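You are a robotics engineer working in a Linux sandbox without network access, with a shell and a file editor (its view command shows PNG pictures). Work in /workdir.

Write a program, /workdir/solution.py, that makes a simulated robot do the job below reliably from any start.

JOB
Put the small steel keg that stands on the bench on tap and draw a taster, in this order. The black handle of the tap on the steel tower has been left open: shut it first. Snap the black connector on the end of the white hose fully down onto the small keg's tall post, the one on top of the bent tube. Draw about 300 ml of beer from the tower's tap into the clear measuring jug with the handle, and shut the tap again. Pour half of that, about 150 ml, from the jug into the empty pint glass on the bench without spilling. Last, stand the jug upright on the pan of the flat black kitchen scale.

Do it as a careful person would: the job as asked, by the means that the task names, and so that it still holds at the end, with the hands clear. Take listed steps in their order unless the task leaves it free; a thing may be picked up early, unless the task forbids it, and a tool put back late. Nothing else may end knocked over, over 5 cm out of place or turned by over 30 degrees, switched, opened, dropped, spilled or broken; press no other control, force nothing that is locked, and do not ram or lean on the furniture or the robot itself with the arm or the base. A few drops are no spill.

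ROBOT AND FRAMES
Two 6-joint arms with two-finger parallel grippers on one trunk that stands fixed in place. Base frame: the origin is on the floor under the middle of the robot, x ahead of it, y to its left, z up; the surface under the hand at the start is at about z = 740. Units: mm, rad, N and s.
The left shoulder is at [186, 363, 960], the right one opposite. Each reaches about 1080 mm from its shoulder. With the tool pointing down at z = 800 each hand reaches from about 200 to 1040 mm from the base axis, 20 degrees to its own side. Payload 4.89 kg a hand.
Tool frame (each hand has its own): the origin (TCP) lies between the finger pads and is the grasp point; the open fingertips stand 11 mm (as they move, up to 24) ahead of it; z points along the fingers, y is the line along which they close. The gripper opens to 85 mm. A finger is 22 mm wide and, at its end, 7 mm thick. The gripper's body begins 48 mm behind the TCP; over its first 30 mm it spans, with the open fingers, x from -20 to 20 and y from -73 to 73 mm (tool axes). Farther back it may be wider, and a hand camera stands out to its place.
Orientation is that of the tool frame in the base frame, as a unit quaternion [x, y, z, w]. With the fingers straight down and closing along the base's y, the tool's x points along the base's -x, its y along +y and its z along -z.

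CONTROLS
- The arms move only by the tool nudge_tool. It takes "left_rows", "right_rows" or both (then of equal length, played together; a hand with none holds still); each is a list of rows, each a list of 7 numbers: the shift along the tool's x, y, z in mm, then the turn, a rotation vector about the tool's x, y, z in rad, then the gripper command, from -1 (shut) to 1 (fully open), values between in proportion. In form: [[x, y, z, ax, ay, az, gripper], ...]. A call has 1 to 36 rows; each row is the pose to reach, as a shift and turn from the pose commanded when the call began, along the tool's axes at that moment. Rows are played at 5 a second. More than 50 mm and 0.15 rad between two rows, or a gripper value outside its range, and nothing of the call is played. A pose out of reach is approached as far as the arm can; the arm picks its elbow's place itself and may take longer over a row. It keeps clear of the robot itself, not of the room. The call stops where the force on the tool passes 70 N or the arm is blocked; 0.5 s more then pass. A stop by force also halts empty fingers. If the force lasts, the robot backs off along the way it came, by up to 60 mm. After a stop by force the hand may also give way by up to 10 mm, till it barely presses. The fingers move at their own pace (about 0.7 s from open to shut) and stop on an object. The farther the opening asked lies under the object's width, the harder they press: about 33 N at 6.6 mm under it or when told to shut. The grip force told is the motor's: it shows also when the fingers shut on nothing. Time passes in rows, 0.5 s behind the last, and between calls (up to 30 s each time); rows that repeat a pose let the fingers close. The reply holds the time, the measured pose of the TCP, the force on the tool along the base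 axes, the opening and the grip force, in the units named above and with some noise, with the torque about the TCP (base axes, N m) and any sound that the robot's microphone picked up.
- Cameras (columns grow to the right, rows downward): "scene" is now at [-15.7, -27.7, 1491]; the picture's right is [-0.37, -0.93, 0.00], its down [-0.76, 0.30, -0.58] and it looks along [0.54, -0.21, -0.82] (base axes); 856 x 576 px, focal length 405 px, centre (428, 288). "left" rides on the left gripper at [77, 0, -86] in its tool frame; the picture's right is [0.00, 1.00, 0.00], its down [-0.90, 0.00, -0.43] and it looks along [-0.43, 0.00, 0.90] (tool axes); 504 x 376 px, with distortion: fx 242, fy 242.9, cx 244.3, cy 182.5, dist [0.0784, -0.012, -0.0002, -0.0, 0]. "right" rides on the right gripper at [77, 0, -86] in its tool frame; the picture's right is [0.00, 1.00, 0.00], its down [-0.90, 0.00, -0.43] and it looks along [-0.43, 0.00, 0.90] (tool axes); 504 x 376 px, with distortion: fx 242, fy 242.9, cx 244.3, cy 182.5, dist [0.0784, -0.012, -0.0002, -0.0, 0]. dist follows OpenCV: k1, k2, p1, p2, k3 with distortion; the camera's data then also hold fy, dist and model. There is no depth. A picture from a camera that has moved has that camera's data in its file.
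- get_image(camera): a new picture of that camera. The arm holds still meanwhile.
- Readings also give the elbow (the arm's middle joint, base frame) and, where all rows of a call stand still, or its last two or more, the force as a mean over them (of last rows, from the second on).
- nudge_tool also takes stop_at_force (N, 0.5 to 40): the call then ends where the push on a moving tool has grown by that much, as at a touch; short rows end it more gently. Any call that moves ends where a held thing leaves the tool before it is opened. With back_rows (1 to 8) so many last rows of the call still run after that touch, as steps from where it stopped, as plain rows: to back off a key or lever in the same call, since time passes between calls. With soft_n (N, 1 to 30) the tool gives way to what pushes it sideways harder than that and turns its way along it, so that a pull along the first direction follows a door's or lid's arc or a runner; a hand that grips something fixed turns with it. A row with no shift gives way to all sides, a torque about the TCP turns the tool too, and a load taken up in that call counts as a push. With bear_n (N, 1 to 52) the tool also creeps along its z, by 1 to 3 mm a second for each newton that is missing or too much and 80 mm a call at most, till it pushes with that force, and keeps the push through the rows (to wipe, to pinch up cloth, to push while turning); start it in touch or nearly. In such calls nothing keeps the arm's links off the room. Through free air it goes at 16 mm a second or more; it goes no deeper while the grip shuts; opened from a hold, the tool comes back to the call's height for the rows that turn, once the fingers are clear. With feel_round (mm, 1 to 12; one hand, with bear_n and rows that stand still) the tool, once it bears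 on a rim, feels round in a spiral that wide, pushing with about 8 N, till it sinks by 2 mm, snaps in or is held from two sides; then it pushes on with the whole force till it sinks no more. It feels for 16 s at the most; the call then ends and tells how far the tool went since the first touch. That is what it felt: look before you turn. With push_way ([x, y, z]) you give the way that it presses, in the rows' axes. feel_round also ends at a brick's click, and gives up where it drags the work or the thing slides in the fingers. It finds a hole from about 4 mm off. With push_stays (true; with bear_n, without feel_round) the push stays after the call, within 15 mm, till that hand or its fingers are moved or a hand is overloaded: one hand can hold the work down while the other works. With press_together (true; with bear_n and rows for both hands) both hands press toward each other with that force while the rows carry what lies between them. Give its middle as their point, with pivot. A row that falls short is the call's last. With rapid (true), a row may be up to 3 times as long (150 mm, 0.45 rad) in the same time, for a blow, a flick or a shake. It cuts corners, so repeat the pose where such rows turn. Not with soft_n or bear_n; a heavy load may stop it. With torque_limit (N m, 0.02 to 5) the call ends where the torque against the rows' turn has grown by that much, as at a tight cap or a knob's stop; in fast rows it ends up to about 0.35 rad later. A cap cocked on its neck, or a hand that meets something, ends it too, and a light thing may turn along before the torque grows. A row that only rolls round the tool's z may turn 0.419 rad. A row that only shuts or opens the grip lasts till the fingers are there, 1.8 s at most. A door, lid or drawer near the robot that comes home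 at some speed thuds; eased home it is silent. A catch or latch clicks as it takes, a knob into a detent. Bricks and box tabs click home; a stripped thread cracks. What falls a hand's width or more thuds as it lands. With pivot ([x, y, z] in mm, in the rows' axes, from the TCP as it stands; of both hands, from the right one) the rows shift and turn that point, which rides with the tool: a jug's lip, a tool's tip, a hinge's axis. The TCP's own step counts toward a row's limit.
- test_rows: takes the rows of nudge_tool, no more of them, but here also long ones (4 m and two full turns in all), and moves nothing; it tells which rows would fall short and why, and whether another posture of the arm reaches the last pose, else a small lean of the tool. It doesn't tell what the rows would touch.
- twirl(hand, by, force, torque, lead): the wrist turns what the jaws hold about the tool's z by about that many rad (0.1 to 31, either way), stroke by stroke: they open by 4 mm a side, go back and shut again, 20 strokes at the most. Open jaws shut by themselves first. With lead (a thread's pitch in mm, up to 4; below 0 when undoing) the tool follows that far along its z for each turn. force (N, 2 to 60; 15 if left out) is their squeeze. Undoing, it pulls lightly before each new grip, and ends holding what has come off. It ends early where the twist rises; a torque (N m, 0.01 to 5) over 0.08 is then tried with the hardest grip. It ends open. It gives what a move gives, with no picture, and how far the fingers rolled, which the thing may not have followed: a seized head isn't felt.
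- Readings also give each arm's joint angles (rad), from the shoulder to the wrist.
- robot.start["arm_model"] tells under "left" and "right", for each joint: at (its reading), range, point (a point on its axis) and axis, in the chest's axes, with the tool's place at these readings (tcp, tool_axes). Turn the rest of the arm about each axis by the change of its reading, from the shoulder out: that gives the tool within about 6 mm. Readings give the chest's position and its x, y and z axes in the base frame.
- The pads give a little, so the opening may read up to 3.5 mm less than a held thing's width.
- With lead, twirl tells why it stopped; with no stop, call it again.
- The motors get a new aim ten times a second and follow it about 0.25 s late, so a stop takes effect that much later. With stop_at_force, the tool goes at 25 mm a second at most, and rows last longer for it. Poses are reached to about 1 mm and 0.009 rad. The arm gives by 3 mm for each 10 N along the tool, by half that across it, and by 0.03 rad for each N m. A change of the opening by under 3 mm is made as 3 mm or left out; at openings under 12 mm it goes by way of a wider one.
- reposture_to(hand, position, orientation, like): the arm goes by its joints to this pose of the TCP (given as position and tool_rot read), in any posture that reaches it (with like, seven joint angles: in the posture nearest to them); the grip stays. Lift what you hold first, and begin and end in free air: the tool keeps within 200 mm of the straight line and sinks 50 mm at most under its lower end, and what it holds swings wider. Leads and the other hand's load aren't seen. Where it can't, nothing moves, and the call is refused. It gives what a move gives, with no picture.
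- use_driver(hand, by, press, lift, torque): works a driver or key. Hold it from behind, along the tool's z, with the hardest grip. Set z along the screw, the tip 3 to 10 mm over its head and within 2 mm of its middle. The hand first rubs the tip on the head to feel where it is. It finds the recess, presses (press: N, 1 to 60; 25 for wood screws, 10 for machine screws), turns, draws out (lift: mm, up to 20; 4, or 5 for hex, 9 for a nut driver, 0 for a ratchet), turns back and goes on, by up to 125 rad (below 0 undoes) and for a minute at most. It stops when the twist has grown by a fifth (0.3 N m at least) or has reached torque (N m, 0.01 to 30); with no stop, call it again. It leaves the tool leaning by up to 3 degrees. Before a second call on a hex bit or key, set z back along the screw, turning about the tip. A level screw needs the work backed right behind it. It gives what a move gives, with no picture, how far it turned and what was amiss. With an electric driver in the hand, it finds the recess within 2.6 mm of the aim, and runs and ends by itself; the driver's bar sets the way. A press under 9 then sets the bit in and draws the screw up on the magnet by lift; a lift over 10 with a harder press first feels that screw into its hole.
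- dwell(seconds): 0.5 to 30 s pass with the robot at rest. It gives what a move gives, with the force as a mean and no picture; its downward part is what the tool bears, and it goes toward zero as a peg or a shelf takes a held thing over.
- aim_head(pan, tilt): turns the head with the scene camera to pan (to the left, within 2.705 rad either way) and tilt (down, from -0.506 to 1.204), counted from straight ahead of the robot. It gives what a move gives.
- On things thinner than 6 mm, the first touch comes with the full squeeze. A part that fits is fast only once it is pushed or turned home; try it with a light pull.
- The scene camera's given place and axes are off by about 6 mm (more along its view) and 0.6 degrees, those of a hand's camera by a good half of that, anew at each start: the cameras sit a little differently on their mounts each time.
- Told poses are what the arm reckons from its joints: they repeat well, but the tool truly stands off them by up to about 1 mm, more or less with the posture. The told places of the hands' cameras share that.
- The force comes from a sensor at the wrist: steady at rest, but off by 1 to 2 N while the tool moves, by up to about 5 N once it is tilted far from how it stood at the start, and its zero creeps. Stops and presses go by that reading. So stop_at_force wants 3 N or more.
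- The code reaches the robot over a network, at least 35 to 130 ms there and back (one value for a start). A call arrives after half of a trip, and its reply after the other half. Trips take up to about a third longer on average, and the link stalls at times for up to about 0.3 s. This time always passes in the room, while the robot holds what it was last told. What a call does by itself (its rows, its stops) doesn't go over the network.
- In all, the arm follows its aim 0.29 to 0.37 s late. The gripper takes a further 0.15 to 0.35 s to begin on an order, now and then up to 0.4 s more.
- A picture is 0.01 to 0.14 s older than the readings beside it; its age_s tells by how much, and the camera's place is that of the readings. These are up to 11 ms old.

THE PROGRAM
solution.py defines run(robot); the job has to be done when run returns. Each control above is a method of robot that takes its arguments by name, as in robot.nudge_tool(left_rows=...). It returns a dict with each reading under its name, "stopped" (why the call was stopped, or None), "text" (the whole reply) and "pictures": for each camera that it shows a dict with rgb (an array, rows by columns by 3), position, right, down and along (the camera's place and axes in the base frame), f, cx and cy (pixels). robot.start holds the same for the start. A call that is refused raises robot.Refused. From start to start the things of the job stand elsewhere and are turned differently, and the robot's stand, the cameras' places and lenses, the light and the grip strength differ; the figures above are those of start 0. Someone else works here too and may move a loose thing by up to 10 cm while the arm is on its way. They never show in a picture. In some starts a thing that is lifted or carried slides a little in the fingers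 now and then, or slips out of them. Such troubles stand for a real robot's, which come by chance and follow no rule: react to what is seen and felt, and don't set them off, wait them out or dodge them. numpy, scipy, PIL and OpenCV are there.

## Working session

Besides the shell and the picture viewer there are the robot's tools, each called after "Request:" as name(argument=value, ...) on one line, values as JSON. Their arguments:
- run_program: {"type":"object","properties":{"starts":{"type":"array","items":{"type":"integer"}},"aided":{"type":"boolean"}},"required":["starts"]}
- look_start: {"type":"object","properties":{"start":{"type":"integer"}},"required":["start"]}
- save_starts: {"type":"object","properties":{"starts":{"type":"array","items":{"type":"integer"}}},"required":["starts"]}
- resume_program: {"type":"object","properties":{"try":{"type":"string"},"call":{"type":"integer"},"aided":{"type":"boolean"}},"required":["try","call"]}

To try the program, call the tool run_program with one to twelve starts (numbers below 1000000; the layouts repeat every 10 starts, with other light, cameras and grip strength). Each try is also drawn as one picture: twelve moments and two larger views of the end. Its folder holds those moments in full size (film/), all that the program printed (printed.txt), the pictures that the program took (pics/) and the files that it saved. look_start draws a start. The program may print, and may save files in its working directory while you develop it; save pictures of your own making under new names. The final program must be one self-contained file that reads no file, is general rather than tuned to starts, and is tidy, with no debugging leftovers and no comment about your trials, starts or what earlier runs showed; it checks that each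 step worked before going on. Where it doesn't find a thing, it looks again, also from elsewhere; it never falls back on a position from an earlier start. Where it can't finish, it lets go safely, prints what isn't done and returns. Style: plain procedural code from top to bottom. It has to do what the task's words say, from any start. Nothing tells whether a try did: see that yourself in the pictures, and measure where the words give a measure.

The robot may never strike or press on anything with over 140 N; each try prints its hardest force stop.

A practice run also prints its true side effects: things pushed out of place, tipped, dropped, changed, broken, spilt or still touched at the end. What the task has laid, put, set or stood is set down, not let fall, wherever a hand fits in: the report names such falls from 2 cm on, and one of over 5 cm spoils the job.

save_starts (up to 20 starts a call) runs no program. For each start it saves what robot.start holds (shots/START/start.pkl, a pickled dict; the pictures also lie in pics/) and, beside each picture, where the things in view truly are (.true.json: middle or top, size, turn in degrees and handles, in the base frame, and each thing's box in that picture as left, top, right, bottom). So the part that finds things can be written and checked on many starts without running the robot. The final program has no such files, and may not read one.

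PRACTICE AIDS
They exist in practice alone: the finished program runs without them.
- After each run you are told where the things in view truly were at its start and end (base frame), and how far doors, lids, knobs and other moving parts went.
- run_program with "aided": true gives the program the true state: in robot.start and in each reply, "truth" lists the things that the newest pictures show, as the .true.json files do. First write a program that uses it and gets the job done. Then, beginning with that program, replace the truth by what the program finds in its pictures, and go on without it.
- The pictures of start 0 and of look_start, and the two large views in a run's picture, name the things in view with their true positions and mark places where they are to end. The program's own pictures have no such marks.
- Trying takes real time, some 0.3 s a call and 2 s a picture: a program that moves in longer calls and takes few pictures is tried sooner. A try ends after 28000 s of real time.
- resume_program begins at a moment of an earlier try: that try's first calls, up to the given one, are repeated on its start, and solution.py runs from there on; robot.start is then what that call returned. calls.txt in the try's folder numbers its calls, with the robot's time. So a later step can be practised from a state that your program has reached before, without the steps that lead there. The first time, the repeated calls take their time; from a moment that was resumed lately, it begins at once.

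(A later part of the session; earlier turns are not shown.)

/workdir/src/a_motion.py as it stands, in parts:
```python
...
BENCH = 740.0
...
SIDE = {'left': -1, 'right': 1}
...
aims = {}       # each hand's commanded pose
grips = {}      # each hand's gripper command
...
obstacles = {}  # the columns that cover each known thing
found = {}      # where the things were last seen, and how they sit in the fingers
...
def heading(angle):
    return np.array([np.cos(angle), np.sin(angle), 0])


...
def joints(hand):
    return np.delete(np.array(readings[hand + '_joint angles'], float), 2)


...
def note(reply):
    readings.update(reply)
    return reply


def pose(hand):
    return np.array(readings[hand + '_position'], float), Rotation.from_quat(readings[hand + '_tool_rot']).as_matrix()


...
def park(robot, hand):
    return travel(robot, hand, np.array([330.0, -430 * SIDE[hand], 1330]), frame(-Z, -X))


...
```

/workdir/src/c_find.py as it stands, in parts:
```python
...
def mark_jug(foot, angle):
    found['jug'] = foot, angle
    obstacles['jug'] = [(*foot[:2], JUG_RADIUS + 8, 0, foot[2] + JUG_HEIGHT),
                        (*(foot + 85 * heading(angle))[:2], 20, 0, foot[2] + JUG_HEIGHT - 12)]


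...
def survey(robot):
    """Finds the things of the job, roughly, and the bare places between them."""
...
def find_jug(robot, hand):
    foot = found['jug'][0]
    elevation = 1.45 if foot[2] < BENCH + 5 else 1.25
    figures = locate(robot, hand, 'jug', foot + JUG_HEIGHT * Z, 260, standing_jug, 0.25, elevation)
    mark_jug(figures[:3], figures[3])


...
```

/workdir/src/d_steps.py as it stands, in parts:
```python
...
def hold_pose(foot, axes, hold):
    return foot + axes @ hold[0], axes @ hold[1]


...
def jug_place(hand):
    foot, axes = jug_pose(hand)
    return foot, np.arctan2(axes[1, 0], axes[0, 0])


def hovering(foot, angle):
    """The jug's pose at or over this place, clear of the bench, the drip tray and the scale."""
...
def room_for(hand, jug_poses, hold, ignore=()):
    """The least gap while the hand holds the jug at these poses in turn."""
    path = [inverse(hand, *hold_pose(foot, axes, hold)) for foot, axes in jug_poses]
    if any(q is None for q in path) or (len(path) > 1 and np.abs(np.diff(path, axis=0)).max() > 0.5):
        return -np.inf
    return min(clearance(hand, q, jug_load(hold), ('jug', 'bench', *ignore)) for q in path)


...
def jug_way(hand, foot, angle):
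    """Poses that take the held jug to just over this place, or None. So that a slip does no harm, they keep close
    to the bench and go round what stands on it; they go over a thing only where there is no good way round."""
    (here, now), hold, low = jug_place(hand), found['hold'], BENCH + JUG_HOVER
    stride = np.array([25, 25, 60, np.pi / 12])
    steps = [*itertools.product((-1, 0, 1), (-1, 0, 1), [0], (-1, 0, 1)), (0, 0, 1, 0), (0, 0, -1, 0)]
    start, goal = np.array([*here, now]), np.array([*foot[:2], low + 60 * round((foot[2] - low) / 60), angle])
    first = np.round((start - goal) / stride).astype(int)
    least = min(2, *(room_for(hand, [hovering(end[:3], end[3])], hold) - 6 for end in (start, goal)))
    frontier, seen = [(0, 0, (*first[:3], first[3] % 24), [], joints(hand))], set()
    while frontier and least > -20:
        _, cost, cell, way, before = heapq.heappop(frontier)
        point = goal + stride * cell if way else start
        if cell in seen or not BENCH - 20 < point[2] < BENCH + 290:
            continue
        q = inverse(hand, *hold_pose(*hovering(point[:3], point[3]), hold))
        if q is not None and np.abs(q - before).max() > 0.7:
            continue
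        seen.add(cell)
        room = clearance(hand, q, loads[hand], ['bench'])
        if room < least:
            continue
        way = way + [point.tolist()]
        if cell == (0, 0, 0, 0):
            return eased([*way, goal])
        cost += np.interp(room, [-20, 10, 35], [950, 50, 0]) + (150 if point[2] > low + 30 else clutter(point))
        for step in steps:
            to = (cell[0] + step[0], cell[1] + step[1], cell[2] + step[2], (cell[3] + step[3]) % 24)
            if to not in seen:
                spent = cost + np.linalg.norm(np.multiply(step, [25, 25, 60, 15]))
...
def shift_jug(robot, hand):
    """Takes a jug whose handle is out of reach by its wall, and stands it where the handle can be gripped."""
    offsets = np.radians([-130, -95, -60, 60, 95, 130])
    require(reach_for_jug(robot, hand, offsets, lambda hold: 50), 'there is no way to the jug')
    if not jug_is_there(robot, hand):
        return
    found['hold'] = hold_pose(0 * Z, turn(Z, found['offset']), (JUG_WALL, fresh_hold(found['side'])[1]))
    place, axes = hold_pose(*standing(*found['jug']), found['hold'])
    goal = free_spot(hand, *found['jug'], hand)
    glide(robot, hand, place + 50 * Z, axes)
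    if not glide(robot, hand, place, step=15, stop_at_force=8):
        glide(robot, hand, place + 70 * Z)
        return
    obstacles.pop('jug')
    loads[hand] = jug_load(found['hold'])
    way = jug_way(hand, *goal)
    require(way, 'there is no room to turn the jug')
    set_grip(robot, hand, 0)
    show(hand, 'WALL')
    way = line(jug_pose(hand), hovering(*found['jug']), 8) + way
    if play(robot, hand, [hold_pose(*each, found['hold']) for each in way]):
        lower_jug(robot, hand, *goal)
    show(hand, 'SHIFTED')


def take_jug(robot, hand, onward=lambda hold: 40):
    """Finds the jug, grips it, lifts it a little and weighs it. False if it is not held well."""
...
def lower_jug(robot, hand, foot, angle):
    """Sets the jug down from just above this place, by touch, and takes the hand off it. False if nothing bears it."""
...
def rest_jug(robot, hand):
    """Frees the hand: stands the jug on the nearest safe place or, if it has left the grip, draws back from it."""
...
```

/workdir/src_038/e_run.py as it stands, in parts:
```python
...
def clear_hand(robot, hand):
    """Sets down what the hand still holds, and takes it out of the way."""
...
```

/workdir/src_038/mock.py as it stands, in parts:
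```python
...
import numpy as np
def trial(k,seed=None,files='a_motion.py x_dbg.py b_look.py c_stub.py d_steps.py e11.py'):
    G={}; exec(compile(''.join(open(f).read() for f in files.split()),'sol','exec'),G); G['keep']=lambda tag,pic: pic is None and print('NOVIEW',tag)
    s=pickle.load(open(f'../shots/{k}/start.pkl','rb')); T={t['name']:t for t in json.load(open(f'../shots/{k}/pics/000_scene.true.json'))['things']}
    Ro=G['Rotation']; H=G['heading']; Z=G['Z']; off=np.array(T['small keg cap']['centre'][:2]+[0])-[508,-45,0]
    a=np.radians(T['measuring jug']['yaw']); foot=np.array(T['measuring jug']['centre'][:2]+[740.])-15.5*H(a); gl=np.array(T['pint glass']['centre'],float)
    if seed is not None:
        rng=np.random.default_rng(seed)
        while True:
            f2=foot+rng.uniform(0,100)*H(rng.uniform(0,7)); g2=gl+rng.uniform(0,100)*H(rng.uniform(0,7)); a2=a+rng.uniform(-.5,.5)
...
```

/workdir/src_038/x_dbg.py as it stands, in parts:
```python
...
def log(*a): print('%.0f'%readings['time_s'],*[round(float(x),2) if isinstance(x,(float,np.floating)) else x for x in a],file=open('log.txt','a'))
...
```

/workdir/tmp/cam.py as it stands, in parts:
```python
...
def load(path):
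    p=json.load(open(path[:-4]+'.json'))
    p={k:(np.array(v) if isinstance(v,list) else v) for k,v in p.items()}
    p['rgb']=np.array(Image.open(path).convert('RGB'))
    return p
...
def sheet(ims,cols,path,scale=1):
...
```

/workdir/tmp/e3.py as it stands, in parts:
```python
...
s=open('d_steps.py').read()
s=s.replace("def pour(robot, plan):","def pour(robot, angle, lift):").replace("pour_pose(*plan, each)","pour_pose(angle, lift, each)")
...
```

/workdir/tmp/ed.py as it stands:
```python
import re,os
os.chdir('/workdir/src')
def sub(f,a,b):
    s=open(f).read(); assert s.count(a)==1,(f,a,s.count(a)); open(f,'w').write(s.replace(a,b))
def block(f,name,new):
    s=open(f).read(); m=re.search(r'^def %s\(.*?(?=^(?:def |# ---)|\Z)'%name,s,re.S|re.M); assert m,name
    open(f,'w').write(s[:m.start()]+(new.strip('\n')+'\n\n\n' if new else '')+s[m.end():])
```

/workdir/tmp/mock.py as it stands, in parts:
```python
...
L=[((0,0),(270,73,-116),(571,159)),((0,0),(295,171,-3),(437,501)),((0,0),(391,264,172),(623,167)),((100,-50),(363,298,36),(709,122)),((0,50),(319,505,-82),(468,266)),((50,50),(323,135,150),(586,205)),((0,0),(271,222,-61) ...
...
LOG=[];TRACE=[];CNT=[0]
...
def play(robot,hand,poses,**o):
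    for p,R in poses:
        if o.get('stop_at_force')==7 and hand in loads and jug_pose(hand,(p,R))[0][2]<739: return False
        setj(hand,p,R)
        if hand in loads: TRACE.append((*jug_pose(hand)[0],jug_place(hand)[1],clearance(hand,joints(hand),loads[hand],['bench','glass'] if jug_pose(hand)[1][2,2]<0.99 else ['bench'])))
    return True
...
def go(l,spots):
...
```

```bash
cd /workdir/tmp && cat > e10.py <<'E'
from ed import *
D='d_steps.py'
sub(D,'''    if play(robot, hand, [hold_pose(*each, found['hold']) for each in way]):
        lower_jug(robot, hand, *goal)
''','''    if not play(robot, hand, [hold_pose(*each, found['hold']) for each in way]):
        goal = np.array([*jug_place(hand)[0][:2], BENCH]), jug_place(hand)[1]
    lower_jug(robot, hand, *goal)
''')
E
python3 e10.py; cd /workdir/tmp
cat > t_hard.py <<'E'
import mock
from mock import *
import traceback
S=pickle.load(open('spots.pkl','rb'))
U=np.vstack([S[k]-[*L[k][0],0] for k in range(10)]); U=np.unique(np.round(U/20)*20,axis=0); U[:,2]=740; U=U[U[:,0]<680]
U=U[np.linalg.norm(U[:,:2]-[508,-45],axis=1)>160]
def show(h,tag='',*a):
    if tag=='SHIFTED': LOG.append('SHIFT(%d,s%d)->%s@%d'%(np.degrees(found['offset']),found['side'],found['jug'][0][:2].round(),np.degrees(found['jug'][1])))
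mock.show=show
mock.grams_borne=lambda robot,hand:500*(hand in loads)
C=eval(sys.argv[1]); ims=[]
for off,j,g in C:
    sp=U[np.linalg.norm(U[:,:2]-g,axis=1)>50]+[*off,0]
    try: ims.append(go((off,(j[0]+off[0],j[1]+off[1],j[2]),(g[0]+off[0],g[1]+off[1])),sp))
    except Exception: print('CRASH',off,j,g); traceback.print_exc()
from cam import sheet; sheet(ims,3,sys.argv[2],0.8)
E
(python3 t_hard.py "[((0,0),(265,400,170),(571,159)),((0,0),(290,470,150),(620,170)),((0,0),(265,270,115),(440,464)),((0,0),(400,170,300),(440,464)),((0,0),(330,90,330),(620,170)),((0,-50),(260,450,200),(470,216))]" h1.png > h1.txt 2>&1 &
python3 t_hard.py "[((0,0),(300,200,0),(640,200)),((0,0),(300,200,0),(650,160)),((0,0),(300,200,0),(635,130)),((0,0),(300,200,0),(635,230)),((100,-50),(300,200,0),(640,180)),((50,50),(300,200,0),(630,200))]" h2.png > h2.txt 2>&1; wait); cat h1.txt h2.txt | cut -c1-520
```

```text
((0, 0), (265, 400, 170), (571, 159)) SHIFT(130,s-1)->[280. 400.]@261 [763 164]@140,s1,q2.8>46 [460 240]@140,s1,q1.0>27 pour140/L0/25/c0 [468 246]@140,s-1,q-2.3>1 [460 240]@140,s-1,q-2.3>1 pour140/L0/25/c0 [468 246]@140,s-1,q-2.3>1 [260  40]@111,s-1,q-2.3>20 [ 358 -470]@75,s1,q0.6>36 minroom -0 high 110/353 15s
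((0, 0), (290, 470, 150), (620, 170)) SHIFT(130,s-1)->[300. 460.]@281 [763 164]@140,s-1,q-0.2>48 [500 220]@178,s1,q1.0>28 pour149/L0/23/c2 [503 238]@149,s-1,q-1.4>5 [500 220]@178,s-1,q-2.1>5 pour149/L0/23/c2 [503 238]@149,s-1,q-1.4>5 [260  40]@121,s-1,q-2.1>22 [ 358 -470]@75,s1,q0.5>37 minroom -5 high 110/378 34s
((0, 0), (265, 270, 115), (440, 464)) SHIFT(130,s-1)->[280. 260.]@86 [761 161]@150,s1,q-0.3>35 [340 380]@248,s1,q1.2>39 pour250/L0/24/c0 [394 337]@250,s-1,q-0.5>6 [400 340]@278,s-1,q-0.3>5 pour270/L0/24/c0 [440 329]@270,s-1,q0.2>4 [260  40]@270,s-1,q0.1>23 [ 358 -470]@210,s-1,q0.8>40 minroom 16 high 110/362 11s
((0, 0), (400, 170, 300), (440, 464)) SHIFT(-59,s-1)->[400. 180.]@242 [758 154]@170,s-1,q0.0>29 [340 380]@248,s-1,q-1.6>36 pour250/L0/24/c0 [394 337]@250,s-1,q-0.5>6 [400 340]@278,s-1,q-0.3>5 pour270/L0/24/c0 [440 329]@270,s-1,q0.2>4 [260  40]@270,s-1,q0.1>23 [ 358 -470]@210,s-1,q0.8>40 minroom 16 high 110/358 10s
((0, 0), (330, 90, 330), (620, 170)) SHIFT(95,s1)->[320. 100.]@387 [766 167]@130,s1,q-0.7>46 [500 220]@178,s1,q0.8>27 pour149/L0/23/c2 [503 238]@149,s-1,q-1.4>5 [500 220]@178,s-1,q-2.1>5 pour149/L0/23/c2 [503 238]@149,s-1,q-1.4>5 [260  40]@121,s-1,q-2.1>22 [ 358 -470]@75,s1,q0.5>37 minroom 7 high 110/363 22s
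((0, -50), (260, 400, 200), (470, 166)) SHIFT(95,s-1)->[280. 410.]@291 [758 100]@180,s-1,q0.2>49 [340 170]@208,s-1,q-1.3>41 pour210/L0/24/c0 [353  98]@210,s-1,q-0.5>5 [360  90]@210,s-1,q-0.4>1 pour210/L0/25/c0 [353  98]@210,s-1,q-0.3>1 [260 -50]@238,s-1,q-0.4>13 [ 358 -520]@210,s-1,q1.2>37 minroom -2 high 110/368 15s
((0, 0), (300, 200, 0), (640, 200)) [769 169]@119,s1,q-1.3>69 [580 320]@119,s1,q0.6>34 pour119/L0/25/c0 [572 317]@119,s1,q0.3>1 [580 320]@119,s1,q0.3>1 pour119/L0/25/c0 [572 317]@119,s1,q0.3>1 [260  40]@119,s1,q0.3>28 [ 358 -470]@75,s1,q0.5>37 minroom 2 high 158/365 118s
((0, 0), (300, 200, 0), (650, 160)) [766 167]@130,s1,q-1.3>47 [600 320]@109,s1,q0.8>19 pour109/L0/15/c18 [604 287]@109,s1,q0.1>3 [600 320]@109,s1,q0.2>3 pour109/L0/15/c18 [604 287]@109,s1,q0.1>3 [260  40]@109,s1,q0.2>30 [ 358 -470]@75,s1,q0.7>36 minroom 8 high 110/335 25s
((0, 0), (300, 200, 0), (635, 130)) [766 167]@130,s1,q-1.3>48 [520 200]@149,s1,q0.8>23 pour149/L0/25/c0 [518 198]@149,s-1,q-2.0>1 [520 200]@149,s-1,q-2.0>1 pour149/L0/25/c0 [518 198]@149,s-1,q-2.0>1 [260  40]@121,s-1,q-2.0>21 [ 358 -470]@75,s1,q0.5>37 minroom 15 high 110/326 17s
((0, 0), (300, 200, 0), (635, 230)) [758 146]@190,s-1,q1.8>62 [560 340]@130,s-1,q-1.2>35 pour130/L0/25/c0 [548 333]@130,s1,q0.4>1 [560 340]@130,s1,q0.4>2 pour130/L0/25/c0 [548 333]@130,s1,q0.4>1 [260  40]@101,s1,q0.4>28 [ 358 -470]@75,s1,q0.8>36 minroom 7 high 110/359 22s
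((100, -50), (400, 150, 0), (740, 130)) [869 119]@119,s1,q-1.3>50 [700 270]@100,s1,q0.6>19 pour100/L0/11/c2 [717 263]@100,s1,q0.1>2 [700 270]@100,s1,q0.1>2 pour100/L0/11/c2 [717 263]@100,s1,q0.1>2 [340  30]@100,s1,q0.1>31 [ 458 -520]@75,s1,q0.7>39 minroom 0 high 110/339 40s
((50, 50), (350, 250, 0), (680, 250)) [819 219]@119,s1,q-1.5>65 [630 370]@138,s1,q0.5>40 pour109/L0/24/c0 [634 377]@109,s1,q0.6>5 [630 370]@138,s1,q0.0>5 pour109/L0/24/c0 [634 377]@109,s1,q0.6>5 [290  50]@109,s1,q0.0>33 [ 408 -420]@75,s1,q0.6>34 minroom 2 high 158/381 116s
```

View /workdir/tmp/h2.png

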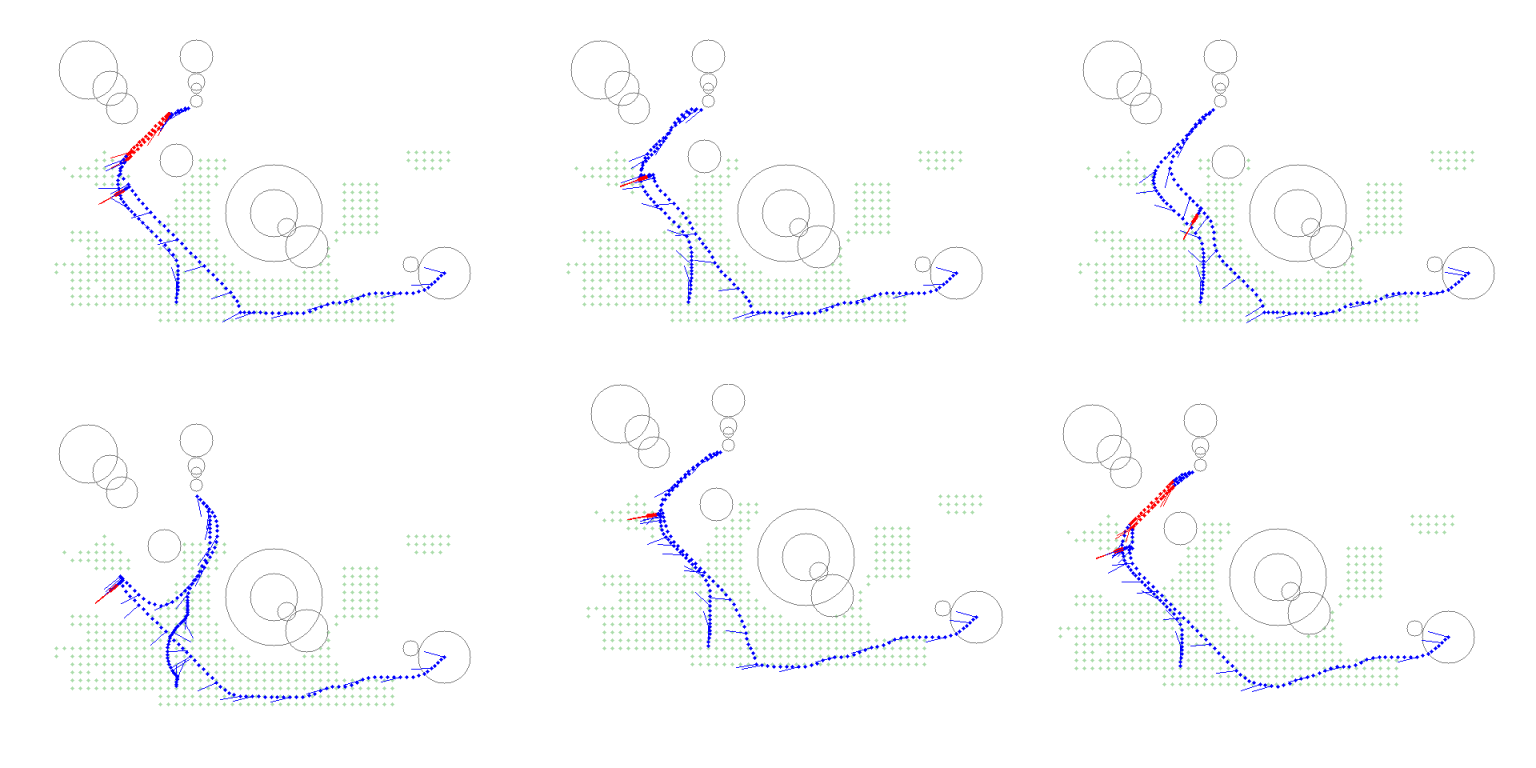

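```bash
cd /workdir; ls -t tmp | head -5; sed -n '/^def shift_jug/,/^def carry/p' src/d_steps.py
```

```text
h2.png
h2.txt
h1.png
h1.txt
t_hard.py
def shift_jug(robot, hand):
    """Takes a jug whose handle is out of reach by its wall, and stands it where the handle can be gripped."""
    offsets = np.radians([-130, -95, -60, 60, 95, 130])
    require(reach_for_jug(robot, hand, offsets, lambda hold: 50), 'there is no way to the jug')
    if not jug_is_there(robot, hand):
        return
    found['hold'] = hold_pose(0 * Z, turn(Z, found['offset']), (JUG_WALL, fresh_hold(found['side'])[1]))
    place, axes = hold_pose(*standing(*found['jug']), found['hold'])
    goal = free_spot(hand, *found['jug'], hand)
    glide(robot, hand, place + 50 * Z, axes)
    if not glide(robot, hand, place, step=15, stop_at_force=8):
        glide(robot, hand, place + 70 * Z)
        return
    obstacles.pop('jug')
    loads[hand] = jug_load(found['hold'])
    way = jug_way(hand, *goal)
    require(way, 'there is no room to turn the jug')
    set_grip(robot, hand, 0)
    show(hand, 'WALL')
    way = line(jug_pose(hand), hovering(*found['jug']), 8) + way
    if not play(robot, hand, [hold_pose(*each, found['hold']) for each in way]):
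        goal = np.array([*jug_place(hand)[0][:2], BENCH]), jug_place(hand)[1]
    lower_jug(robot, hand, *goal)
    show(hand, 'SHIFTED')


def take_jug(robot, hand, onward=lambda hold: 40):
    """Finds the jug, grips it, lifts it a little and weighs it. False if it is not held well."""
    grips[hand] = 0.75
    find_jug(robot, hand)
    if not reach_for_jug(robot, hand, [0], onward):
        shift_jug(robot, hand)
        return False
    if not jug_is_there(robot, hand):
        return False
    found['hold'] = fresh_hold(found['side'])
    place, axes = hold_pose(*standing(*found['jug']), found['hold'])
    glide(robot, hand, place + 60 * Z, axes)
    empty = grams_borne(robot, hand)
    if glide(robot, hand, place, step=15, stop_at_force=8):
        set_grip(robot, hand, 0)
    if not 42 < readings[hand + '_width'] < 56:
        show(hand, 'MISSED')
        set_grip(robot, hand, 75)
        glide(robot, hand, place + 80 * Z)
        return False
    obstacles.pop('jug')
    loads[hand] = jug_load(found['hold'])
    if not carry(robot, hand, line(jug_pose(hand), hovering(*found['jug']), 8)):
        return False
    found['contents'] = grams_borne(robot, hand) - empty - JUG_GRAMS
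    log('contents', found['contents'])
    return True


def carry(robot, hand, jug_poses):
```

```bash
cd /workdir/src && cat mk.sh && cat > x_shift.py <<'E'


def run(robot):
    note(robot.start)
    for hand in SIDE:
        aims[hand], grips[hand] = pose(hand), 1.0
    global free_spot
    real = free_spot
    try:
        park(robot, 'left'); park(robot, 'right')
        survey(robot)
        off = found['keg'] * [1, 1, 0] - [508, -45, 0]
        for x, y, a in ((285, 400, 170), (385, 150, 300), (285, 440, 200)):
            if np.linalg.norm(found['glass'][:2] - (off[:2] + [x, y])) < 170: continue
            goal = np.array([x, y, BENCH]) + off * [0 if y > 300 else 1, 0 if y > 300 else 1, 0] - 15.5 * heading(np.radians(a)), np.radians(a)
            if goal[0][0] < off[0] + 265: goal[0][0] = off[0] + 265
            grips['left'] = 0.75
            find_jug(robot, 'left')
            log('=== SETUP to', goal[0], a)
            free_spot = lambda *a: goal
            try:
                shift_jug(robot, 'left')
            except RuntimeError as e:
                log('setup failed', e)
                free_spot = real
                rest_jug(robot, 'left')
                continue
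            free_spot = real
            log('=== TEST')
            for _ in range(4):
                ok = take_jug(robot, 'left')
                log('take', ok, found['jug'][0], np.degrees(found['jug'][1]))
                rest_jug(robot, 'left')
                if ok: break
    except Exception as trouble:
        log(__import__('traceback').format_exc())
    for hand in SIDE:
        clear_hand(robot, hand)
E
./mk.sh a_motion.py x_dbg.py b_match.py b_models.py c_find.py d_steps.py e_run.py x_shift.py; cd ..; python3 -c "import solution"
```

```text
#!/bin/bash
cd /workdir/src; cat "$@" > ../solution.py
```

Request:
run_program(starts=[2,6], aided=true)

```text
start 2: the program ran to its end; ended at 323 s after 188 calls; force stops 0; side effects: none; picture: runs/039_start2/film.png
truly, at the start (base frame, mm): tap handle middle [788.0, 150.0, 1074.0], turned to 32.0 degrees (shut 0.0, open 32.0); small keg beer post middle [480.0, -70.0, 1194.0], turned to 0.0 degrees (shut 0.0, open 180.0); measuring jug middle [391.0, 264.0, 812.0], turned 172.0 degrees; pint glass middle [623.0, 167.0, 815.0], turned -92.0 degrees; kitchen scale pan top [358.0, -470.0, 758.0], turned -90.0 degrees; small keg clamp swing bolt middle [507.0, -91.0, 1057.0], turned to 0.1 degrees (shut 0.0, open 95.0); small keg gas post middle [516.0, -32.0, 1081.0], turned to 0.0 degrees (shut 0.0, open 180.0); small keg clamp middle [492.0, -45.0, 1057.0], turned -98.0 degrees; small keg clamp wing nut middle [538.0, -96.0, 1057.0], turned to 4.8 degrees (shut 0.0, open 2520.0); small keg clamp jaw middle [530.0, -48.0, 1057.0], turned to -0.2 degrees (shut 0.0, open 115.0); small keg cap middle [508.0, -45.0, 983.0], turned 0.0 degrees
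truly, at the end (base frame, mm): tap handle middle [788.0, 150.0, 1074.0], turned to 32.0 degrees (shut 0.0, open 32.0); small keg beer post middle [480.0, -70.0, 1194.0], turned to 0.0 degrees (shut 0.0, open 180.0); measuring jug middle [288.0, 236.0, 812.0], turned -161.0 degrees; pint glass middle [623.0, 167.0, 815.0], turned -92.0 degrees; kitchen scale pan top [358.0, -470.0, 758.0], turned -90.0 degrees
truly, parts that move: tap handle turns from 0 (shut) to 32 (open) degrees: 32 at the start, 32 to 32 on the way, 32 at the end; small keg beer post turns from 0 (shut) to 180 (open) degrees: 0 at the start, 0 to 0 on the way, 0 at the end; small keg clamp swing bolt turns from 0 (shut) to 95 (open) degrees: 0.1 at the start, 0.1 to 0.1 on the way, 0.1 at the end; small keg gas post turns from 0 (shut) to 180 (open) degrees: 0 at the start, 0 to 0 on the way, 0 at the end; small keg clamp wing nut turns from 0 (shut) to 2520 (open) degrees: 4.8 at the start, 4.8 to 4.8 on the way, 4.8 at the end; small keg clamp jaw turns from 0 (shut) to 115 (open) degrees: -0.2 at the start, -0.2 to -0.2 on the way, -0.2 at the end; regulator knob turns from 0 (shut) to 300 (open) degrees: 0 at the start, 0 to 0 on the way, 0 at the end; gas bottle valve turns from 0 (shut) to 270 (open) degrees: 0 at the start, 0 to 0 on the way, 0 at the end

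start 6: the program ran to its end; ended at 364 s after 190 calls; force stops 0; side effects: none; picture: runs/039_start6/film.png
truly, at the start (base frame, mm): tap handle middle [788.0, 150.0, 1074.0], turned to 32.0 degrees (shut 0.0, open 32.0); small keg beer post middle [480.0, -70.0, 1194.0], turned to 0.0 degrees (shut 0.0, open 180.0); measuring jug middle [271.0, 222.0, 812.0], turned -61.0 degrees; pint glass middle [619.0, 170.0, 815.0], turned -136.0 degrees; kitchen scale pan top [358.0, -470.0, 758.0], turned -90.0 degrees; small keg gas post middle [516.0, -32.0, 1081.0], turned to 0.0 degrees (shut 0.0, open 180.0); small keg clamp swing bolt middle [507.0, -91.0, 1057.0], turned to 0.1 degrees (shut 0.0, open 95.0); small keg clamp middle [492.0, -45.0, 1057.0], turned -98.0 degrees; small keg clamp wing nut middle [538.0, -96.0, 1057.0], turned to 4.8 degrees (shut 0.0, open 2520.0); small keg clamp jaw middle [530.0, -48.0, 1057.0], turned to -0.2 degrees (shut 0.0, open 115.0); small keg cap middle [508.0, -45.0, 983.0], turned 0.0 degrees
truly, at the end (base frame, mm): tap handle middle [788.0, 150.0, 1074.0], turned to 32.0 degrees (shut 0.0, open 32.0); small keg beer post middle [480.0, -70.0, 1194.0], turned to 0.0 degrees (shut 0.0, open 180.0); measuring jug middle [370.0, 218.0, 812.0], turned -160.0 degrees; pint glass middle [619.0, 170.0, 815.0], turned -136.0 degrees; kitchen scale pan top [358.0, -470.0, 758.0], turned -90.0 degrees
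truly, parts that move: tap handle turns from 0 (shut) to 32 (open) degrees: 32 at the start, 32 to 32 on the way, 32 at the end; small keg beer post turns from 0 (shut) to 180 (open) degrees: 0 at the start, 0 to 0 on the way, 0 at the end; small keg gas post turns from 0 (shut) to 180 (open) degrees: 0 at the start, 0 to 0 on the way, 0 at the end; small keg clamp swing bolt turns from 0 (shut) to 95 (open) degrees: 0.1 at the start, 0.1 to 0.1 on the way, 0.1 at the end; small keg clamp wing nut turns from 0 (shut) to 2520 (open) degrees: 4.8 at the start, 4.8 to 4.8 on the way, 4.8 at the end; small keg clamp jaw turns from 0 (shut) to 115 (open) degrees: -0.2 at the start, -0.2 to -0.2 on the way, -0.2 at the end; regulator knob turns from 0 (shut) to 300 (open) degrees: 0 at the start, 0 to 0 on the way, 0 at the end; gas bottle valve turns from 0 (shut) to 270 (open) degrees: 0 at the start, 0 to 0 on the way, 0 at the end
```

```bash
cd /workdir; cp tmp/final_038.py solution.py; for s in 2 6; do echo == $s; sed -n '/SETUP/,$p' runs/039_start$s/log.txt | grep -v " held " | sed 's/np.float64//g' | cut -c1-190; done
```

```text
== 2
78 === SETUP to [300.26 397.31 740.  ] 170
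78 here {(-2.2689280275926285, 1): 87.0, (-2.2689280275926285, -1): 83.35159698671784, (-1.6580627893946132, 1): 87.0, (-1.6580627893946132, -1): 87.0, (-1.0471975511965976, 1): 86.268972311
83 jugnear [-1.13 -0.76  0.  ] 0.56
90 WALL p [382.8, 313.9, 867.2] F [0.2, -2.3, 4.9] w 3.8  
96 set p [281.2, 451.4, 869.9] F [-0.2, -1.3, 0.1] w 3.5 row 5 (left hand):  changed  
100 SHIFTED p [280.6, 449.9, 930.0] F [-1.0, -1.0, 0.7] w 73.0  
100 === TEST
103 jug [300.26 397.31 885.  ] [297.36 405.55 740.     2.9 ] 0.7
103 here {(0, 1): -91.6230468718089, (0, -1): -inf}
103 here {(-2.2689280275926285, 1): 68.55399521776327, (-2.2689280275926285, -1): 68.55399521776327, (-1.6580627893946132, 1): 39.99770746706625, (-1.6580627893946132, -1): 39.99770746706625
108 jugnear [-0.41 -0.43  0.  ] 0.83
115 WALL p [322.2, 355.7, 867.2] F [-1.1, 0.6, 5.7] w 4.8  
122 set p [355.8, 242.9, 870.7] F [-0.5, -1.6, -0.1] w 4.5 row 5 (left hand):  changed  
126 SHIFTED p [354.6, 242.9, 930.4] F [-0.6, -1.5, 0.3] w 72.0  
126 take False [298.41 249.76 740.  ] 223.27
131 jug [298.41 249.76 885.  ] [307.07 249.24 740.    -2.36] 0.71
131 here {(0, 1): 56.27740919852013, (0, -1): 56.27740919852013}
136 jugnear [ 0.31 -0.51  0.  ] 0.81
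146 contents 34.7
146 take True [307.37 248.74 740.  ] -135.16
146 convey [307.37 248.74 740.  ] -135.16 1
151 set p [252.8, 193.7, 853.8] F [0.1, -0.2, 0.7] w 49.3 row 8 (left hand):  changed  
154 rested [307.37 248.74 740.  ] -2.36
157 jug [307.37 248.74 885.  ] [307.09 248.7  740.    -2.36] 0.77
157 === SETUP to [378.14 162.3  740.  ] 300
157 here {(-2.2689280275926285, 1): 31.05643412606726, (-2.2689280275926285, -1): -inf, (-1.6580627893946132, 1): 17.308232464700495, (-1.6580627893946132, -1): 17.308232464700495, (-1.04719
162 jugnear [-1.21 -0.49  0.  ] 0.82
169 WALL p [301.9, 304.3, 866.8] F [0.3, -2.6, 6.6] w 4.8  
176 set p [321.9, 172.3, 869.9] F [-0.8, -0.7, 1.2] w 4.5 row 5 (left hand):  changed  
180 SHIFTED p [321.9, 172.2, 929.2] F [-0.1, -1.5, -0.4] w 73.0  
180 === TEST
186 jug [378.14 162.3  885.  ] [370.22 164.19 740.    -1.09] 0.79
186 here {(0, 1): -47.38641621527165, (0, -1): -47.38641621527165}
186 here {(-2.2689280275926285, 1): 84.48117219874419, (-2.2689280275926285, -1): 84.48117219874419, (-1.6580627893946132, 1): 62.120078031573314, (-1.6580627893946132, -1): 87.0, (-1.047197
191 jugnear [0.09 0.41 0.  ] 0.83
198 WALL p [341.1, 116.6, 867.3] F [-0.2, 1.0, 5.5] w 4.5  
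204 set p [322.4, 169.3, 870.1] F [-0.1, -0.7, -0.6] w 3.8 row 5 (left hand):  changed  
207 SHIFTED p [322.1, 169.3, 929.7] F [-0.3, -1.2, -0.4] w 72.0  
207 take False [378.41 169.76 740.  ] -119.92
211 jug [378.41 169.76 885.  ] [372.1  170.5  740.    -2.11] 0.79
211 here {(0, 1): -inf, (0, -1): 62.12323526898453}
216 jugnear [0.1  0.25 0.  ] 0.83
227 contents 85.67
227 take True [372.2  170.75 740.  ] -121.01
227 convey [372.2  170.75 740.  ] -121.01 1
232 set p [333.0, 104.0, 853.5] F [-1.0, -1.0, 0.9] w 49.3 row 8 (left hand):  changed  
235 rested [372.2  170.75 740.  ] -2.11
238 jug [372.2  170.75 885.  ] [372.11 170.04 740.    -2.11] 0.79
238 === SETUP to [299.57 445.3  740.  ] 200
238 here {(-2.2689280275926285, 1): 87.0, (-2.2689280275926285, -1): 87.0, (-1.6580627893946132, 1): 82.96068911459454, (-1.6580627893946132, -1): 82.96068911459454, (-1.0471975511965976, 1)
243 jugnear [-1.41 -0.68  0.  ] 0.84
253 WALL p [353.5, 223.3, 867.3] F [0.0, -2.1, 4.9] w 4.8  
261 set p [318.9, 499.8, 870.6] F [-0.2, -0.8, -0.9] w 4.5 row 4 (left hand):  changed  
264 SHIFTED p [318.7, 498.0, 929.9] F [-0.9, -1.2, -0.4] w 72.3  
264 === TEST
268 jug [299.57 445.3  885.  ] [302.16 454.69 740.     3.45] 0.73
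268 here {(0, 1): -124.84720586798939, (0, -1): -124.84720586798939}
268 here {(-2.2689280275926285, 1): 59.022219379546286, (-2.2689280275926285, -1): 59.022219379546286, (-1.6580627893946132, 1): 26.789479965806876, (-1.6580627893946132, -1): 26.78947996580
272 jugnear [-0.59 -0.41  0.  ] 0.79
279 WALL p [323.4, 402.4, 867.0] F [-1.4, 1.0, 4.4] w 5.1  
287 set p [320.6, 196.7, 870.8] F [-0.6, -1.4, 0.0] w 5.1 row 5 (left hand):  changed  
290 SHIFTED p [319.7, 197.0, 930.6] F [-1.2, -0.7, 0.0] w 72.0  
290 take False [298.41 249.76 740.  ] 197.88
294 jug [298.41 249.76 885.  ] [301.68 241.82 740.    -2.81] 0.76
294 here {(0, 1): 35.45192656472773, (0, -1): 35.45192656472773}
299 jugnear [ 0.58 -1.37  0.  ] 0.82
310 contents 38.78
310 take True [302.26 240.46 740.  ] -160.73
310 convey [302.26 240.46 740.  ] -160.73 1
314 set p [229.1, 214.6, 853.2] F [0.0, -0.3, 0.5] w 49.3 row 7 (left hand):  changed  
318 rested [302.26 240.46 740.  ] -2.81
== 6
82 === SETUP to [300.26 397.31 740.  ] 170
82 here {(-2.2689280275926285, 1): 6.247300355975014, (-2.2689280275926285, -1): 6.247300355975014, (-1.6580627893946132, 1): 27.0, (-1.6580627893946132, -1): 27.0, (-1.0471975511965976, 1):
87 jugnear [0.56 0.7  0.  ] 0.83
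98 WALL p [233.6, 187.6, 867.2] F [0.5, 1.6, 5.1] w 4.7  
112 set p [280.9, 451.4, 870.6] F [0.2, -0.1, -0.4] w 3.1 row 5 (left hand):  changed  
116 SHIFTED p [280.2, 450.5, 931.2] F [-0.3, -0.6, -0.6] w 72.3  
116 === TEST
126 jug [300.26 397.31 885.  ] [297.46 404.37 740.     2.91] 0.73
126 here {(0, 1): -93.04370544758068, (0, -1): -inf}
126 here {(-2.2689280275926285, 1): 67.99840059286846, (-2.2689280275926285, -1): 67.99840059286846, (-1.6580627893946132, 1): 39.1184435858337, (-1.6580627893946132, -1): 39.1184435858337, 
131 jugnear [0.55 0.37 0.  ] 0.84
139 WALL p [323.9, 355.1, 866.9] F [-0.9, 1.8, 4.6] w 4.7  
144 set p [407.7, 178.3, 887.4] F [-0.4, 1.0, 2.0] w 3.9 row 3 (left hand):  changed  
148 SHIFTED p [407.8, 179.5, 946.3] F [-0.4, -0.2, -0.9] w 72.0  
148 take False [381.69 228.62 740.  ] 166.8
152 jug [381.69 228.62 885.  ] [382.88 227.8  740.    -3.25] 0.78
152 here {(0, 1): 71.03397518572196, (0, -1): 71.03397518572196}
158 jugnear [-0.12  2.11  0.  ] 0.82
170 contents 65.28
170 take True [382.76 229.91 740.  ] -186.22
170 convey [381.69 228.62 740.  ] 173.78 1
175 set p [304.5, 237.6, 854.4] F [-0.3, -0.3, 0.5] w 48.9 row 9 (left hand):  changed  
179 rested [381.69 228.62 740.  ] 3.03
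183 jug [381.69 228.62 885.  ] [379.43 228.7  740.     3.05] 0.77
183 === SETUP to [374.8  161.14 740.  ] 300
183 here {(-2.2689280275926285, 1): 87.0, (-2.2689280275926285, -1): 83.19234634620481, (-1.6580627893946132, 1): 87.00000000000023, (-1.6580627893946132, -1): 87.00000000000023, (-1.0471975
188 jugnear [-0.02  1.61  0.  ] 0.72
195 WALL p [347.7, 184.8, 867.0] F [0.4, 0.9, 4.6] w 3.6  
204 set p [432.7, 161.5, 870.4] F [0.3, -0.5, -0.2] w 3.6 row 5 (left hand):  changed  
208 SHIFTED p [431.7, 160.9, 929.9] F [-0.3, -0.4, -0.6] w 72.3  
208 === TEST
216 jug [374.8  161.14 885.  ] [381.18 161.76 740.    -0.98] 0.78
216 here {(0, 1): -57.34333370593224, (0, -1): -57.34333370593224}
216 here {(-2.2689280275926285, 1): 87.0, (-2.2689280275926285, -1): 87.0, (-1.6580627893946132, 1): 37.24570105640015, (-1.6580627893946132, -1): 86.7614346971854, (-1.0471975511965976, 1):
222 jugnear [0.4 0.4 0. ] 0.84
229 WALL p [357.4, 111.1, 867.2] F [0.5, 1.9, 4.8] w 4.7  
236 set p [325.3, 161.2, 870.5] F [0.3, -0.2, -0.6] w 4.4 row 5 (left hand):  changed  
240 SHIFTED p [325.7, 161.6, 930.3] F [0.1, 0.0, -0.5] w 72.3  
240 take False [381.69 168.62 740.  ] -113.63
243 jug [381.69 168.62 885.  ] [371.84 167.18 740.    -1.98] 0.79
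243 here {(0, 1): -inf, (0, -1): 45.060635805353286}
249 jugnear [0.73 0.92 0.  ] 0.84
260 contents 69.36
260 take True [372.56 168.11 740.  ] -113.63
260 convey [372.56 168.11 740.  ] -113.63 1
265 set p [342.0, 96.3, 853.4] F [-0.2, 0.0, 0.5] w 48.9 row 7 (left hand):  changed  
269 rested [372.56 168.11 740.  ] -1.98
272 jug [372.56 168.11 885.  ] [370.69 166.4  740.    -1.97] 0.79
272 === SETUP to [299.57 445.3  740.  ] 200
272 here {(-2.2689280275926285, 1): 87.0, (-2.2689280275926285, -1): 87.0, (-1.6580627893946132, 1): 85.09069654710953, (-1.6580627893946132, -1): 85.09069654710953, (-1.0471975511965976, 1)
278 jugnear [ 2.32 -0.65  0.  ] 0.84
289 WALL p [348.2, 216.7, 867.4] F [0.4, -1.0, 4.3] w 4.7  
298 set p [319.6, 499.3, 871.2] F [-0.1, 0.5, -0.6] w 4.4 row 5 (left hand):  changed  
302 SHIFTED p [318.4, 498.7, 931.0] F [-0.1, 0.0, -0.6] w 72.3  
302 === TEST
305 jug [299.57 445.3  885.  ] [302.28 452.69 740.    -2.84] 0.75
305 here {(0, 1): -124.77723714735804, (0, -1): -124.77723714735804}
305 here {(-2.2689280275926285, 1): 59.08704816792914, (-2.2689280275926285, -1): 59.08704816792914, (-1.6580627893946132, 1): 26.87910456977906, (-1.6580627893946132, -1): 26.87910456977906
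310 jugnear [-0.64  0.46  0.  ] 0.78
318 WALL p [323.1, 402.1, 866.3] F [-0.8, 2.1, 4.9] w 5.2  
326 set p [403.5, 175.5, 869.9] F [0.1, 0.4, -0.7] w 4.7 row 5 (left hand):  changed  
330 SHIFTED p [403.3, 176.7, 929.9] F [0.0, 0.3, -0.9] w 72.0  
330 take False [381.69 228.62 740.  ] -162.81
334 jug [381.69 228.62 885.  ] [383.95 220.78 740.    -2.82] 0.78
334 here {(0, 1): 87.0, (0, -1): 87.0}
339 jugnear [-0.12  1.71  0.  ] 0.82
351 contents 73.44
351 take True [383.83 222.49 740.  ] -161.65
351 convey [383.83 222.49 740.  ] -161.65 1
356 set p [310.8, 198.3, 853.6] F [-0.3, 0.2, 0.2] w 48.9 row 6 (left hand):  changed  
359 rested [383.83 222.49 740.  ] -2.82
```

```bash
cd /workdir/tmp && cat > t_move.py <<'E'
import mock
from mock import *
import traceback
S=pickle.load(open('spots.pkl','rb'))
rng=np.random.default_rng(int(sys.argv[1]))
def show(h,tag='',*a):
    if tag=='SHIFTED': LOG.append('SHIFT(%d,s%d)->%s@%d'%(np.degrees(found['offset']),found['side'],found['jug'][0][:2].round(),np.degrees(found['jug'][1])))
mock.show=show
fj=mock.find_jug; N=[0,0]
def find_jug(robot,hand):
    N[0]+=1
    if N[0]==N[1]:
        for _ in range(50):
            f,a=found['jug']; f2=f+100*heading(rng.uniform(0,6.3)); f2[2]=740; a2=a+rng.uniform(-0.4,0.4)
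            cols=np.array([c for n in obstacles if n not in('jug','spout') for c in obstacles[n] if c[3]<880])
            pts=[(f2,60),(f2+85*heading(a2),18)]
            if all((np.linalg.norm(cols[:,:2]-p[:2],axis=1)-cols[:,2]).min()>r for p,r in pts) and f2[0]>240 and f2[0]<found['tap'][0][0]-180:
                mark_jug(f2,a2); LOG.append('MOVED%d %s@%d'%(N[1],f2[:2].round(),np.degrees(a2))); break
    fj(robot,hand)
mock.find_jug=find_jug
for n in range(int(sys.argv[2])):
    k=rng.integers(10); N[:]=0,rng.choice([1,2,3,4,4,4])
    try: go(L[k],S[k])
    except Exception: print('CRASH',k); traceback.print_exc()
E
(timeout 560 python3 t_move.py 1 30 > mv1.txt 2>&1 & timeout 560 python3 t_move.py 2 30 > mv2.txt 2>&1; wait); cat mv1.txt mv2.txt | wc -l; grep -hE "FAIL|CRASH|None|SHIFT" mv1.txt mv2.txt | cut -c1-560
```

```text
60
((0, 0), (301, 327, 11), (440, 464)) [761 161]@150,s1,q-1.6>42 [401 344]@278,s1,q1.2>47 pour270/L0/24/c0 [440 329]@270,s-1,q0.2>4 [281  44]@270,s-1,q0.1>22 MOVED4 [330. 131.]@-70 SHIFT(-95,s1)->[321. 124.]@-162 [ 358 -470]@75,s1,q-0.9>50 minroom 9 high 55/315 11s
((50, 50), (323, 135, 150), (586, 205)) [811 211]@150,s1,q1.5>46 [447 200]@180,s1,q1.1>35 pour180/L0/25/c0 [451 205]@180,s-1,q-1.3>1 [327  40]@180,s-1,q-1.3>14 MOVED4 [252. 106.]@180 [ 408 -420]@75,s1,q-0.5>None [252 106]@180,s1,q-0.5>None [252 106]@180,s1,q-0.5>None [252 106]@180,s1,q-0.5>None [252 106]@180,s1,q-0.5>None [252 106]@180,s1,q-0.5>None [252 106]@180,s1,q-0.5>None FAIL the jug cannot be set down minroom -34 high 55/202 22s
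((50, 50), (323, 135, 150), (586, 205)) [811 211]@150,s1,q1.5>46 [447 200]@180,s1,q1.1>35 pour180/L0/25/c0 [451 205]@180,s-1,q-1.3>1 [327  40]@180,s-1,q-1.3>14 MOVED4 [259. 113.]@196 [ 408 -420]@75,s1,q-0.8>None [259 113]@196,s1,q-0.8>None [259 113]@196,s1,q-0.8>None [259 113]@196,s1,q-0.8>None [259 113]@196,s1,q-0.8>None [259 113]@196,s1,q-0.8>None [259 113]@196,s1,q-0.8>None FAIL the jug cannot be set down minroom -23 high 55/202 21s
((0, 0), (271, 222, -61), (619, 170)) [766 167]@130,s1,q-2.2>56 [503 211]@121,s1,q0.8>28 pour149/L0/18/c11 [502 238]@149,s-1,q-2.6>6 [263  31]@121,s-1,q-2.1>24 MOVED4 [242. 129.]@143 FAIL there is no room to turn the jug minroom 7 high 55/217 22s
((0, 0), (270, 73, -116), (571, 159)) [763 164]@140,s1,q-2.8>65 [434 148]@180,s1,q1.0>38 pour180/L0/24/c0 [436 159]@180,s-1,q-1.2>1 [274  28]@237,s-1,q-1.2>17 MOVED4 [331. 110.]@234 SHIFT(-59,s1)->[334. 148.]@205 [ 358 -470]@75,s1,q-1.0>53 minroom 16 high 55/314 25s
((0, 0), (391, 264, 172), (623, 167)) [766 167]@130,s1,q1.5>37 [495 210]@149,s1,q0.8>33 pour149/L0/19/c11 [506 235]@149,s-1,q-2.0>2 [275  30]@121,s-1,q-2.1>21 MOVED4 [287. 130.]@101 SHIFT(95,s1)->[295.  50.]@130 [ 358 -470]@75,s1,q0.3>38 minroom 10 high 55/273 18s
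((50, 0), (400, 184, -90), (680, 378)) [808 154]@170,s-1,q0.4>34 [490 371]@130,s1,q1.6>32 pour130/L50/11/c60 [606 466]@130,s1,q0.3>14 [330  31]@130,s1,q0.2>38 MOVED4 [300. 126.]@107 SHIFT(95,s1)->[330. 111.]@79 [ 408 -470]@75,s1,q1.1>47 minroom 15 high 67/305 12s
```

```bash
cd /workdir/tmp && cat > e11.py <<'E'
from ed import *
D='d_steps.py'
sub(D,'''    least = min(2, *(room_for(hand, [hovering(end[:3], end[3])], hold) - 6 for end in (start, goal)))
    frontier, seen = [(0, 0, (*first[:3], first[3] % 24), [], joints(hand))], set()
    while frontier and least > -20:
''','''    room_here, room_there = [room_for(hand, [hovering(end[:3], end[3])], hold) for end in (start, goal)]
    frontier, seen = [(0, 0, (*first[:3], first[3] % 24), [], joints(hand))], set()
    while frontier and room_there > min(-14, room_here - 10):
''')
sub(D,'''        if room < least:
''','''        if room <= min(2, room_here - 6, room_there - 6):
''')
E
python3 e11.py; cd /workdir/tmp; (timeout 570 python3 t_move.py 1 30 > mv1.txt 2>&1 & timeout 570 python3 t_move.py 2 30 > mv2.txt 2>&1; wait); cat mv1.txt mv2.txt | wc -l; grep -hE "FAIL|CRASH|None|SHIFT|minroom -" mv1.txt mv2.txt | cut -c1-560
```

```text
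60
((0, 0), (301, 327, 11), (440, 464)) [761 161]@150,s1,q-1.6>42 [401 344]@278,s1,q1.2>47 pour270/L0/24/c0 [440 329]@270,s-1,q0.2>4 [281  44]@270,s-1,q0.1>22 MOVED4 [330. 131.]@-70 SHIFT(-95,s1)->[321. 124.]@-162 [ 358 -470]@75,s1,q-0.9>50 minroom 9 high 55/315 11s
((50, 50), (323, 135, 150), (586, 205)) [811 211]@150,s1,q1.5>46 [447 200]@180,s1,q1.1>35 pour180/L0/25/c0 [451 205]@180,s-1,q-1.3>1 [327  40]@180,s-1,q-1.3>14 MOVED4 [252. 106.]@180 [ 408 -420]@75,s1,q-0.5>42 minroom -34 high 55/261 23s
((50, 50), (323, 135, 150), (586, 205)) [811 211]@150,s1,q1.5>46 [447 200]@180,s1,q1.1>35 pour180/L0/25/c0 [451 205]@180,s-1,q-1.3>1 [327  40]@180,s-1,q-1.3>14 MOVED4 [259. 113.]@196 [ 408 -420]@75,s1,q-0.8>47 minroom -23 high 55/266 25s
((50, 0), (400, 184, -90), (680, 378)) [808 154]@170,s-1,q0.4>34 [490 371]@130,s1,q1.6>32 pour130/L50/11/c60 [606 466]@130,s1,q0.3>14 [330  31]@130,s1,q0.2>38 MOVED4 [263. -43.]@152 [ 408 -470]@75,s1,q-0.1>36 minroom -12 high 67/277 10s
((0, 0), (271, 222, -61), (619, 170)) [766 167]@130,s1,q-2.2>56 [503 211]@121,s1,q0.8>28 pour149/L0/18/c11 [502 238]@149,s-1,q-2.6>6 [263  31]@121,s-1,q-2.1>24 MOVED4 [242. 129.]@143 SHIFT(130,s-1)->[263.  71.]@85 [ 358 -470]@210,s-1,q-2.1>69 minroom -24 high 55/328 25s
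((0, 0), (270, 73, -116), (571, 159)) [763 164]@140,s1,q-2.8>65 [434 148]@180,s1,q1.0>38 pour180/L0/24/c0 [436 159]@180,s-1,q-1.2>1 [274  28]@237,s-1,q-1.2>17 MOVED4 [331. 110.]@234 SHIFT(-59,s1)->[334. 148.]@205 [ 358 -470]@75,s1,q-1.0>53 minroom 16 high 55/314 26s
((0, 0), (391, 264, 172), (623, 167)) [766 167]@130,s1,q1.5>37 [495 210]@149,s1,q0.8>33 pour149/L0/19/c11 [506 235]@149,s-1,q-2.0>2 [275  30]@121,s-1,q-2.1>21 MOVED4 [287. 130.]@101 SHIFT(95,s1)->[295.  50.]@130 [ 358 -470]@75,s1,q0.3>38 minroom 10 high 55/273 22s
((50, 0), (400, 184, -90), (680, 378)) [808 154]@170,s-1,q0.4>34 [490 371]@130,s1,q1.6>32 pour130/L50/11/c60 [606 466]@130,s1,q0.3>14 [330  31]@130,s1,q0.2>38 MOVED4 [300. 126.]@107 SHIFT(95,s1)->[330. 111.]@79 [ 408 -470]@75,s1,q1.1>47 minroom 15 high 67/305 11s
```

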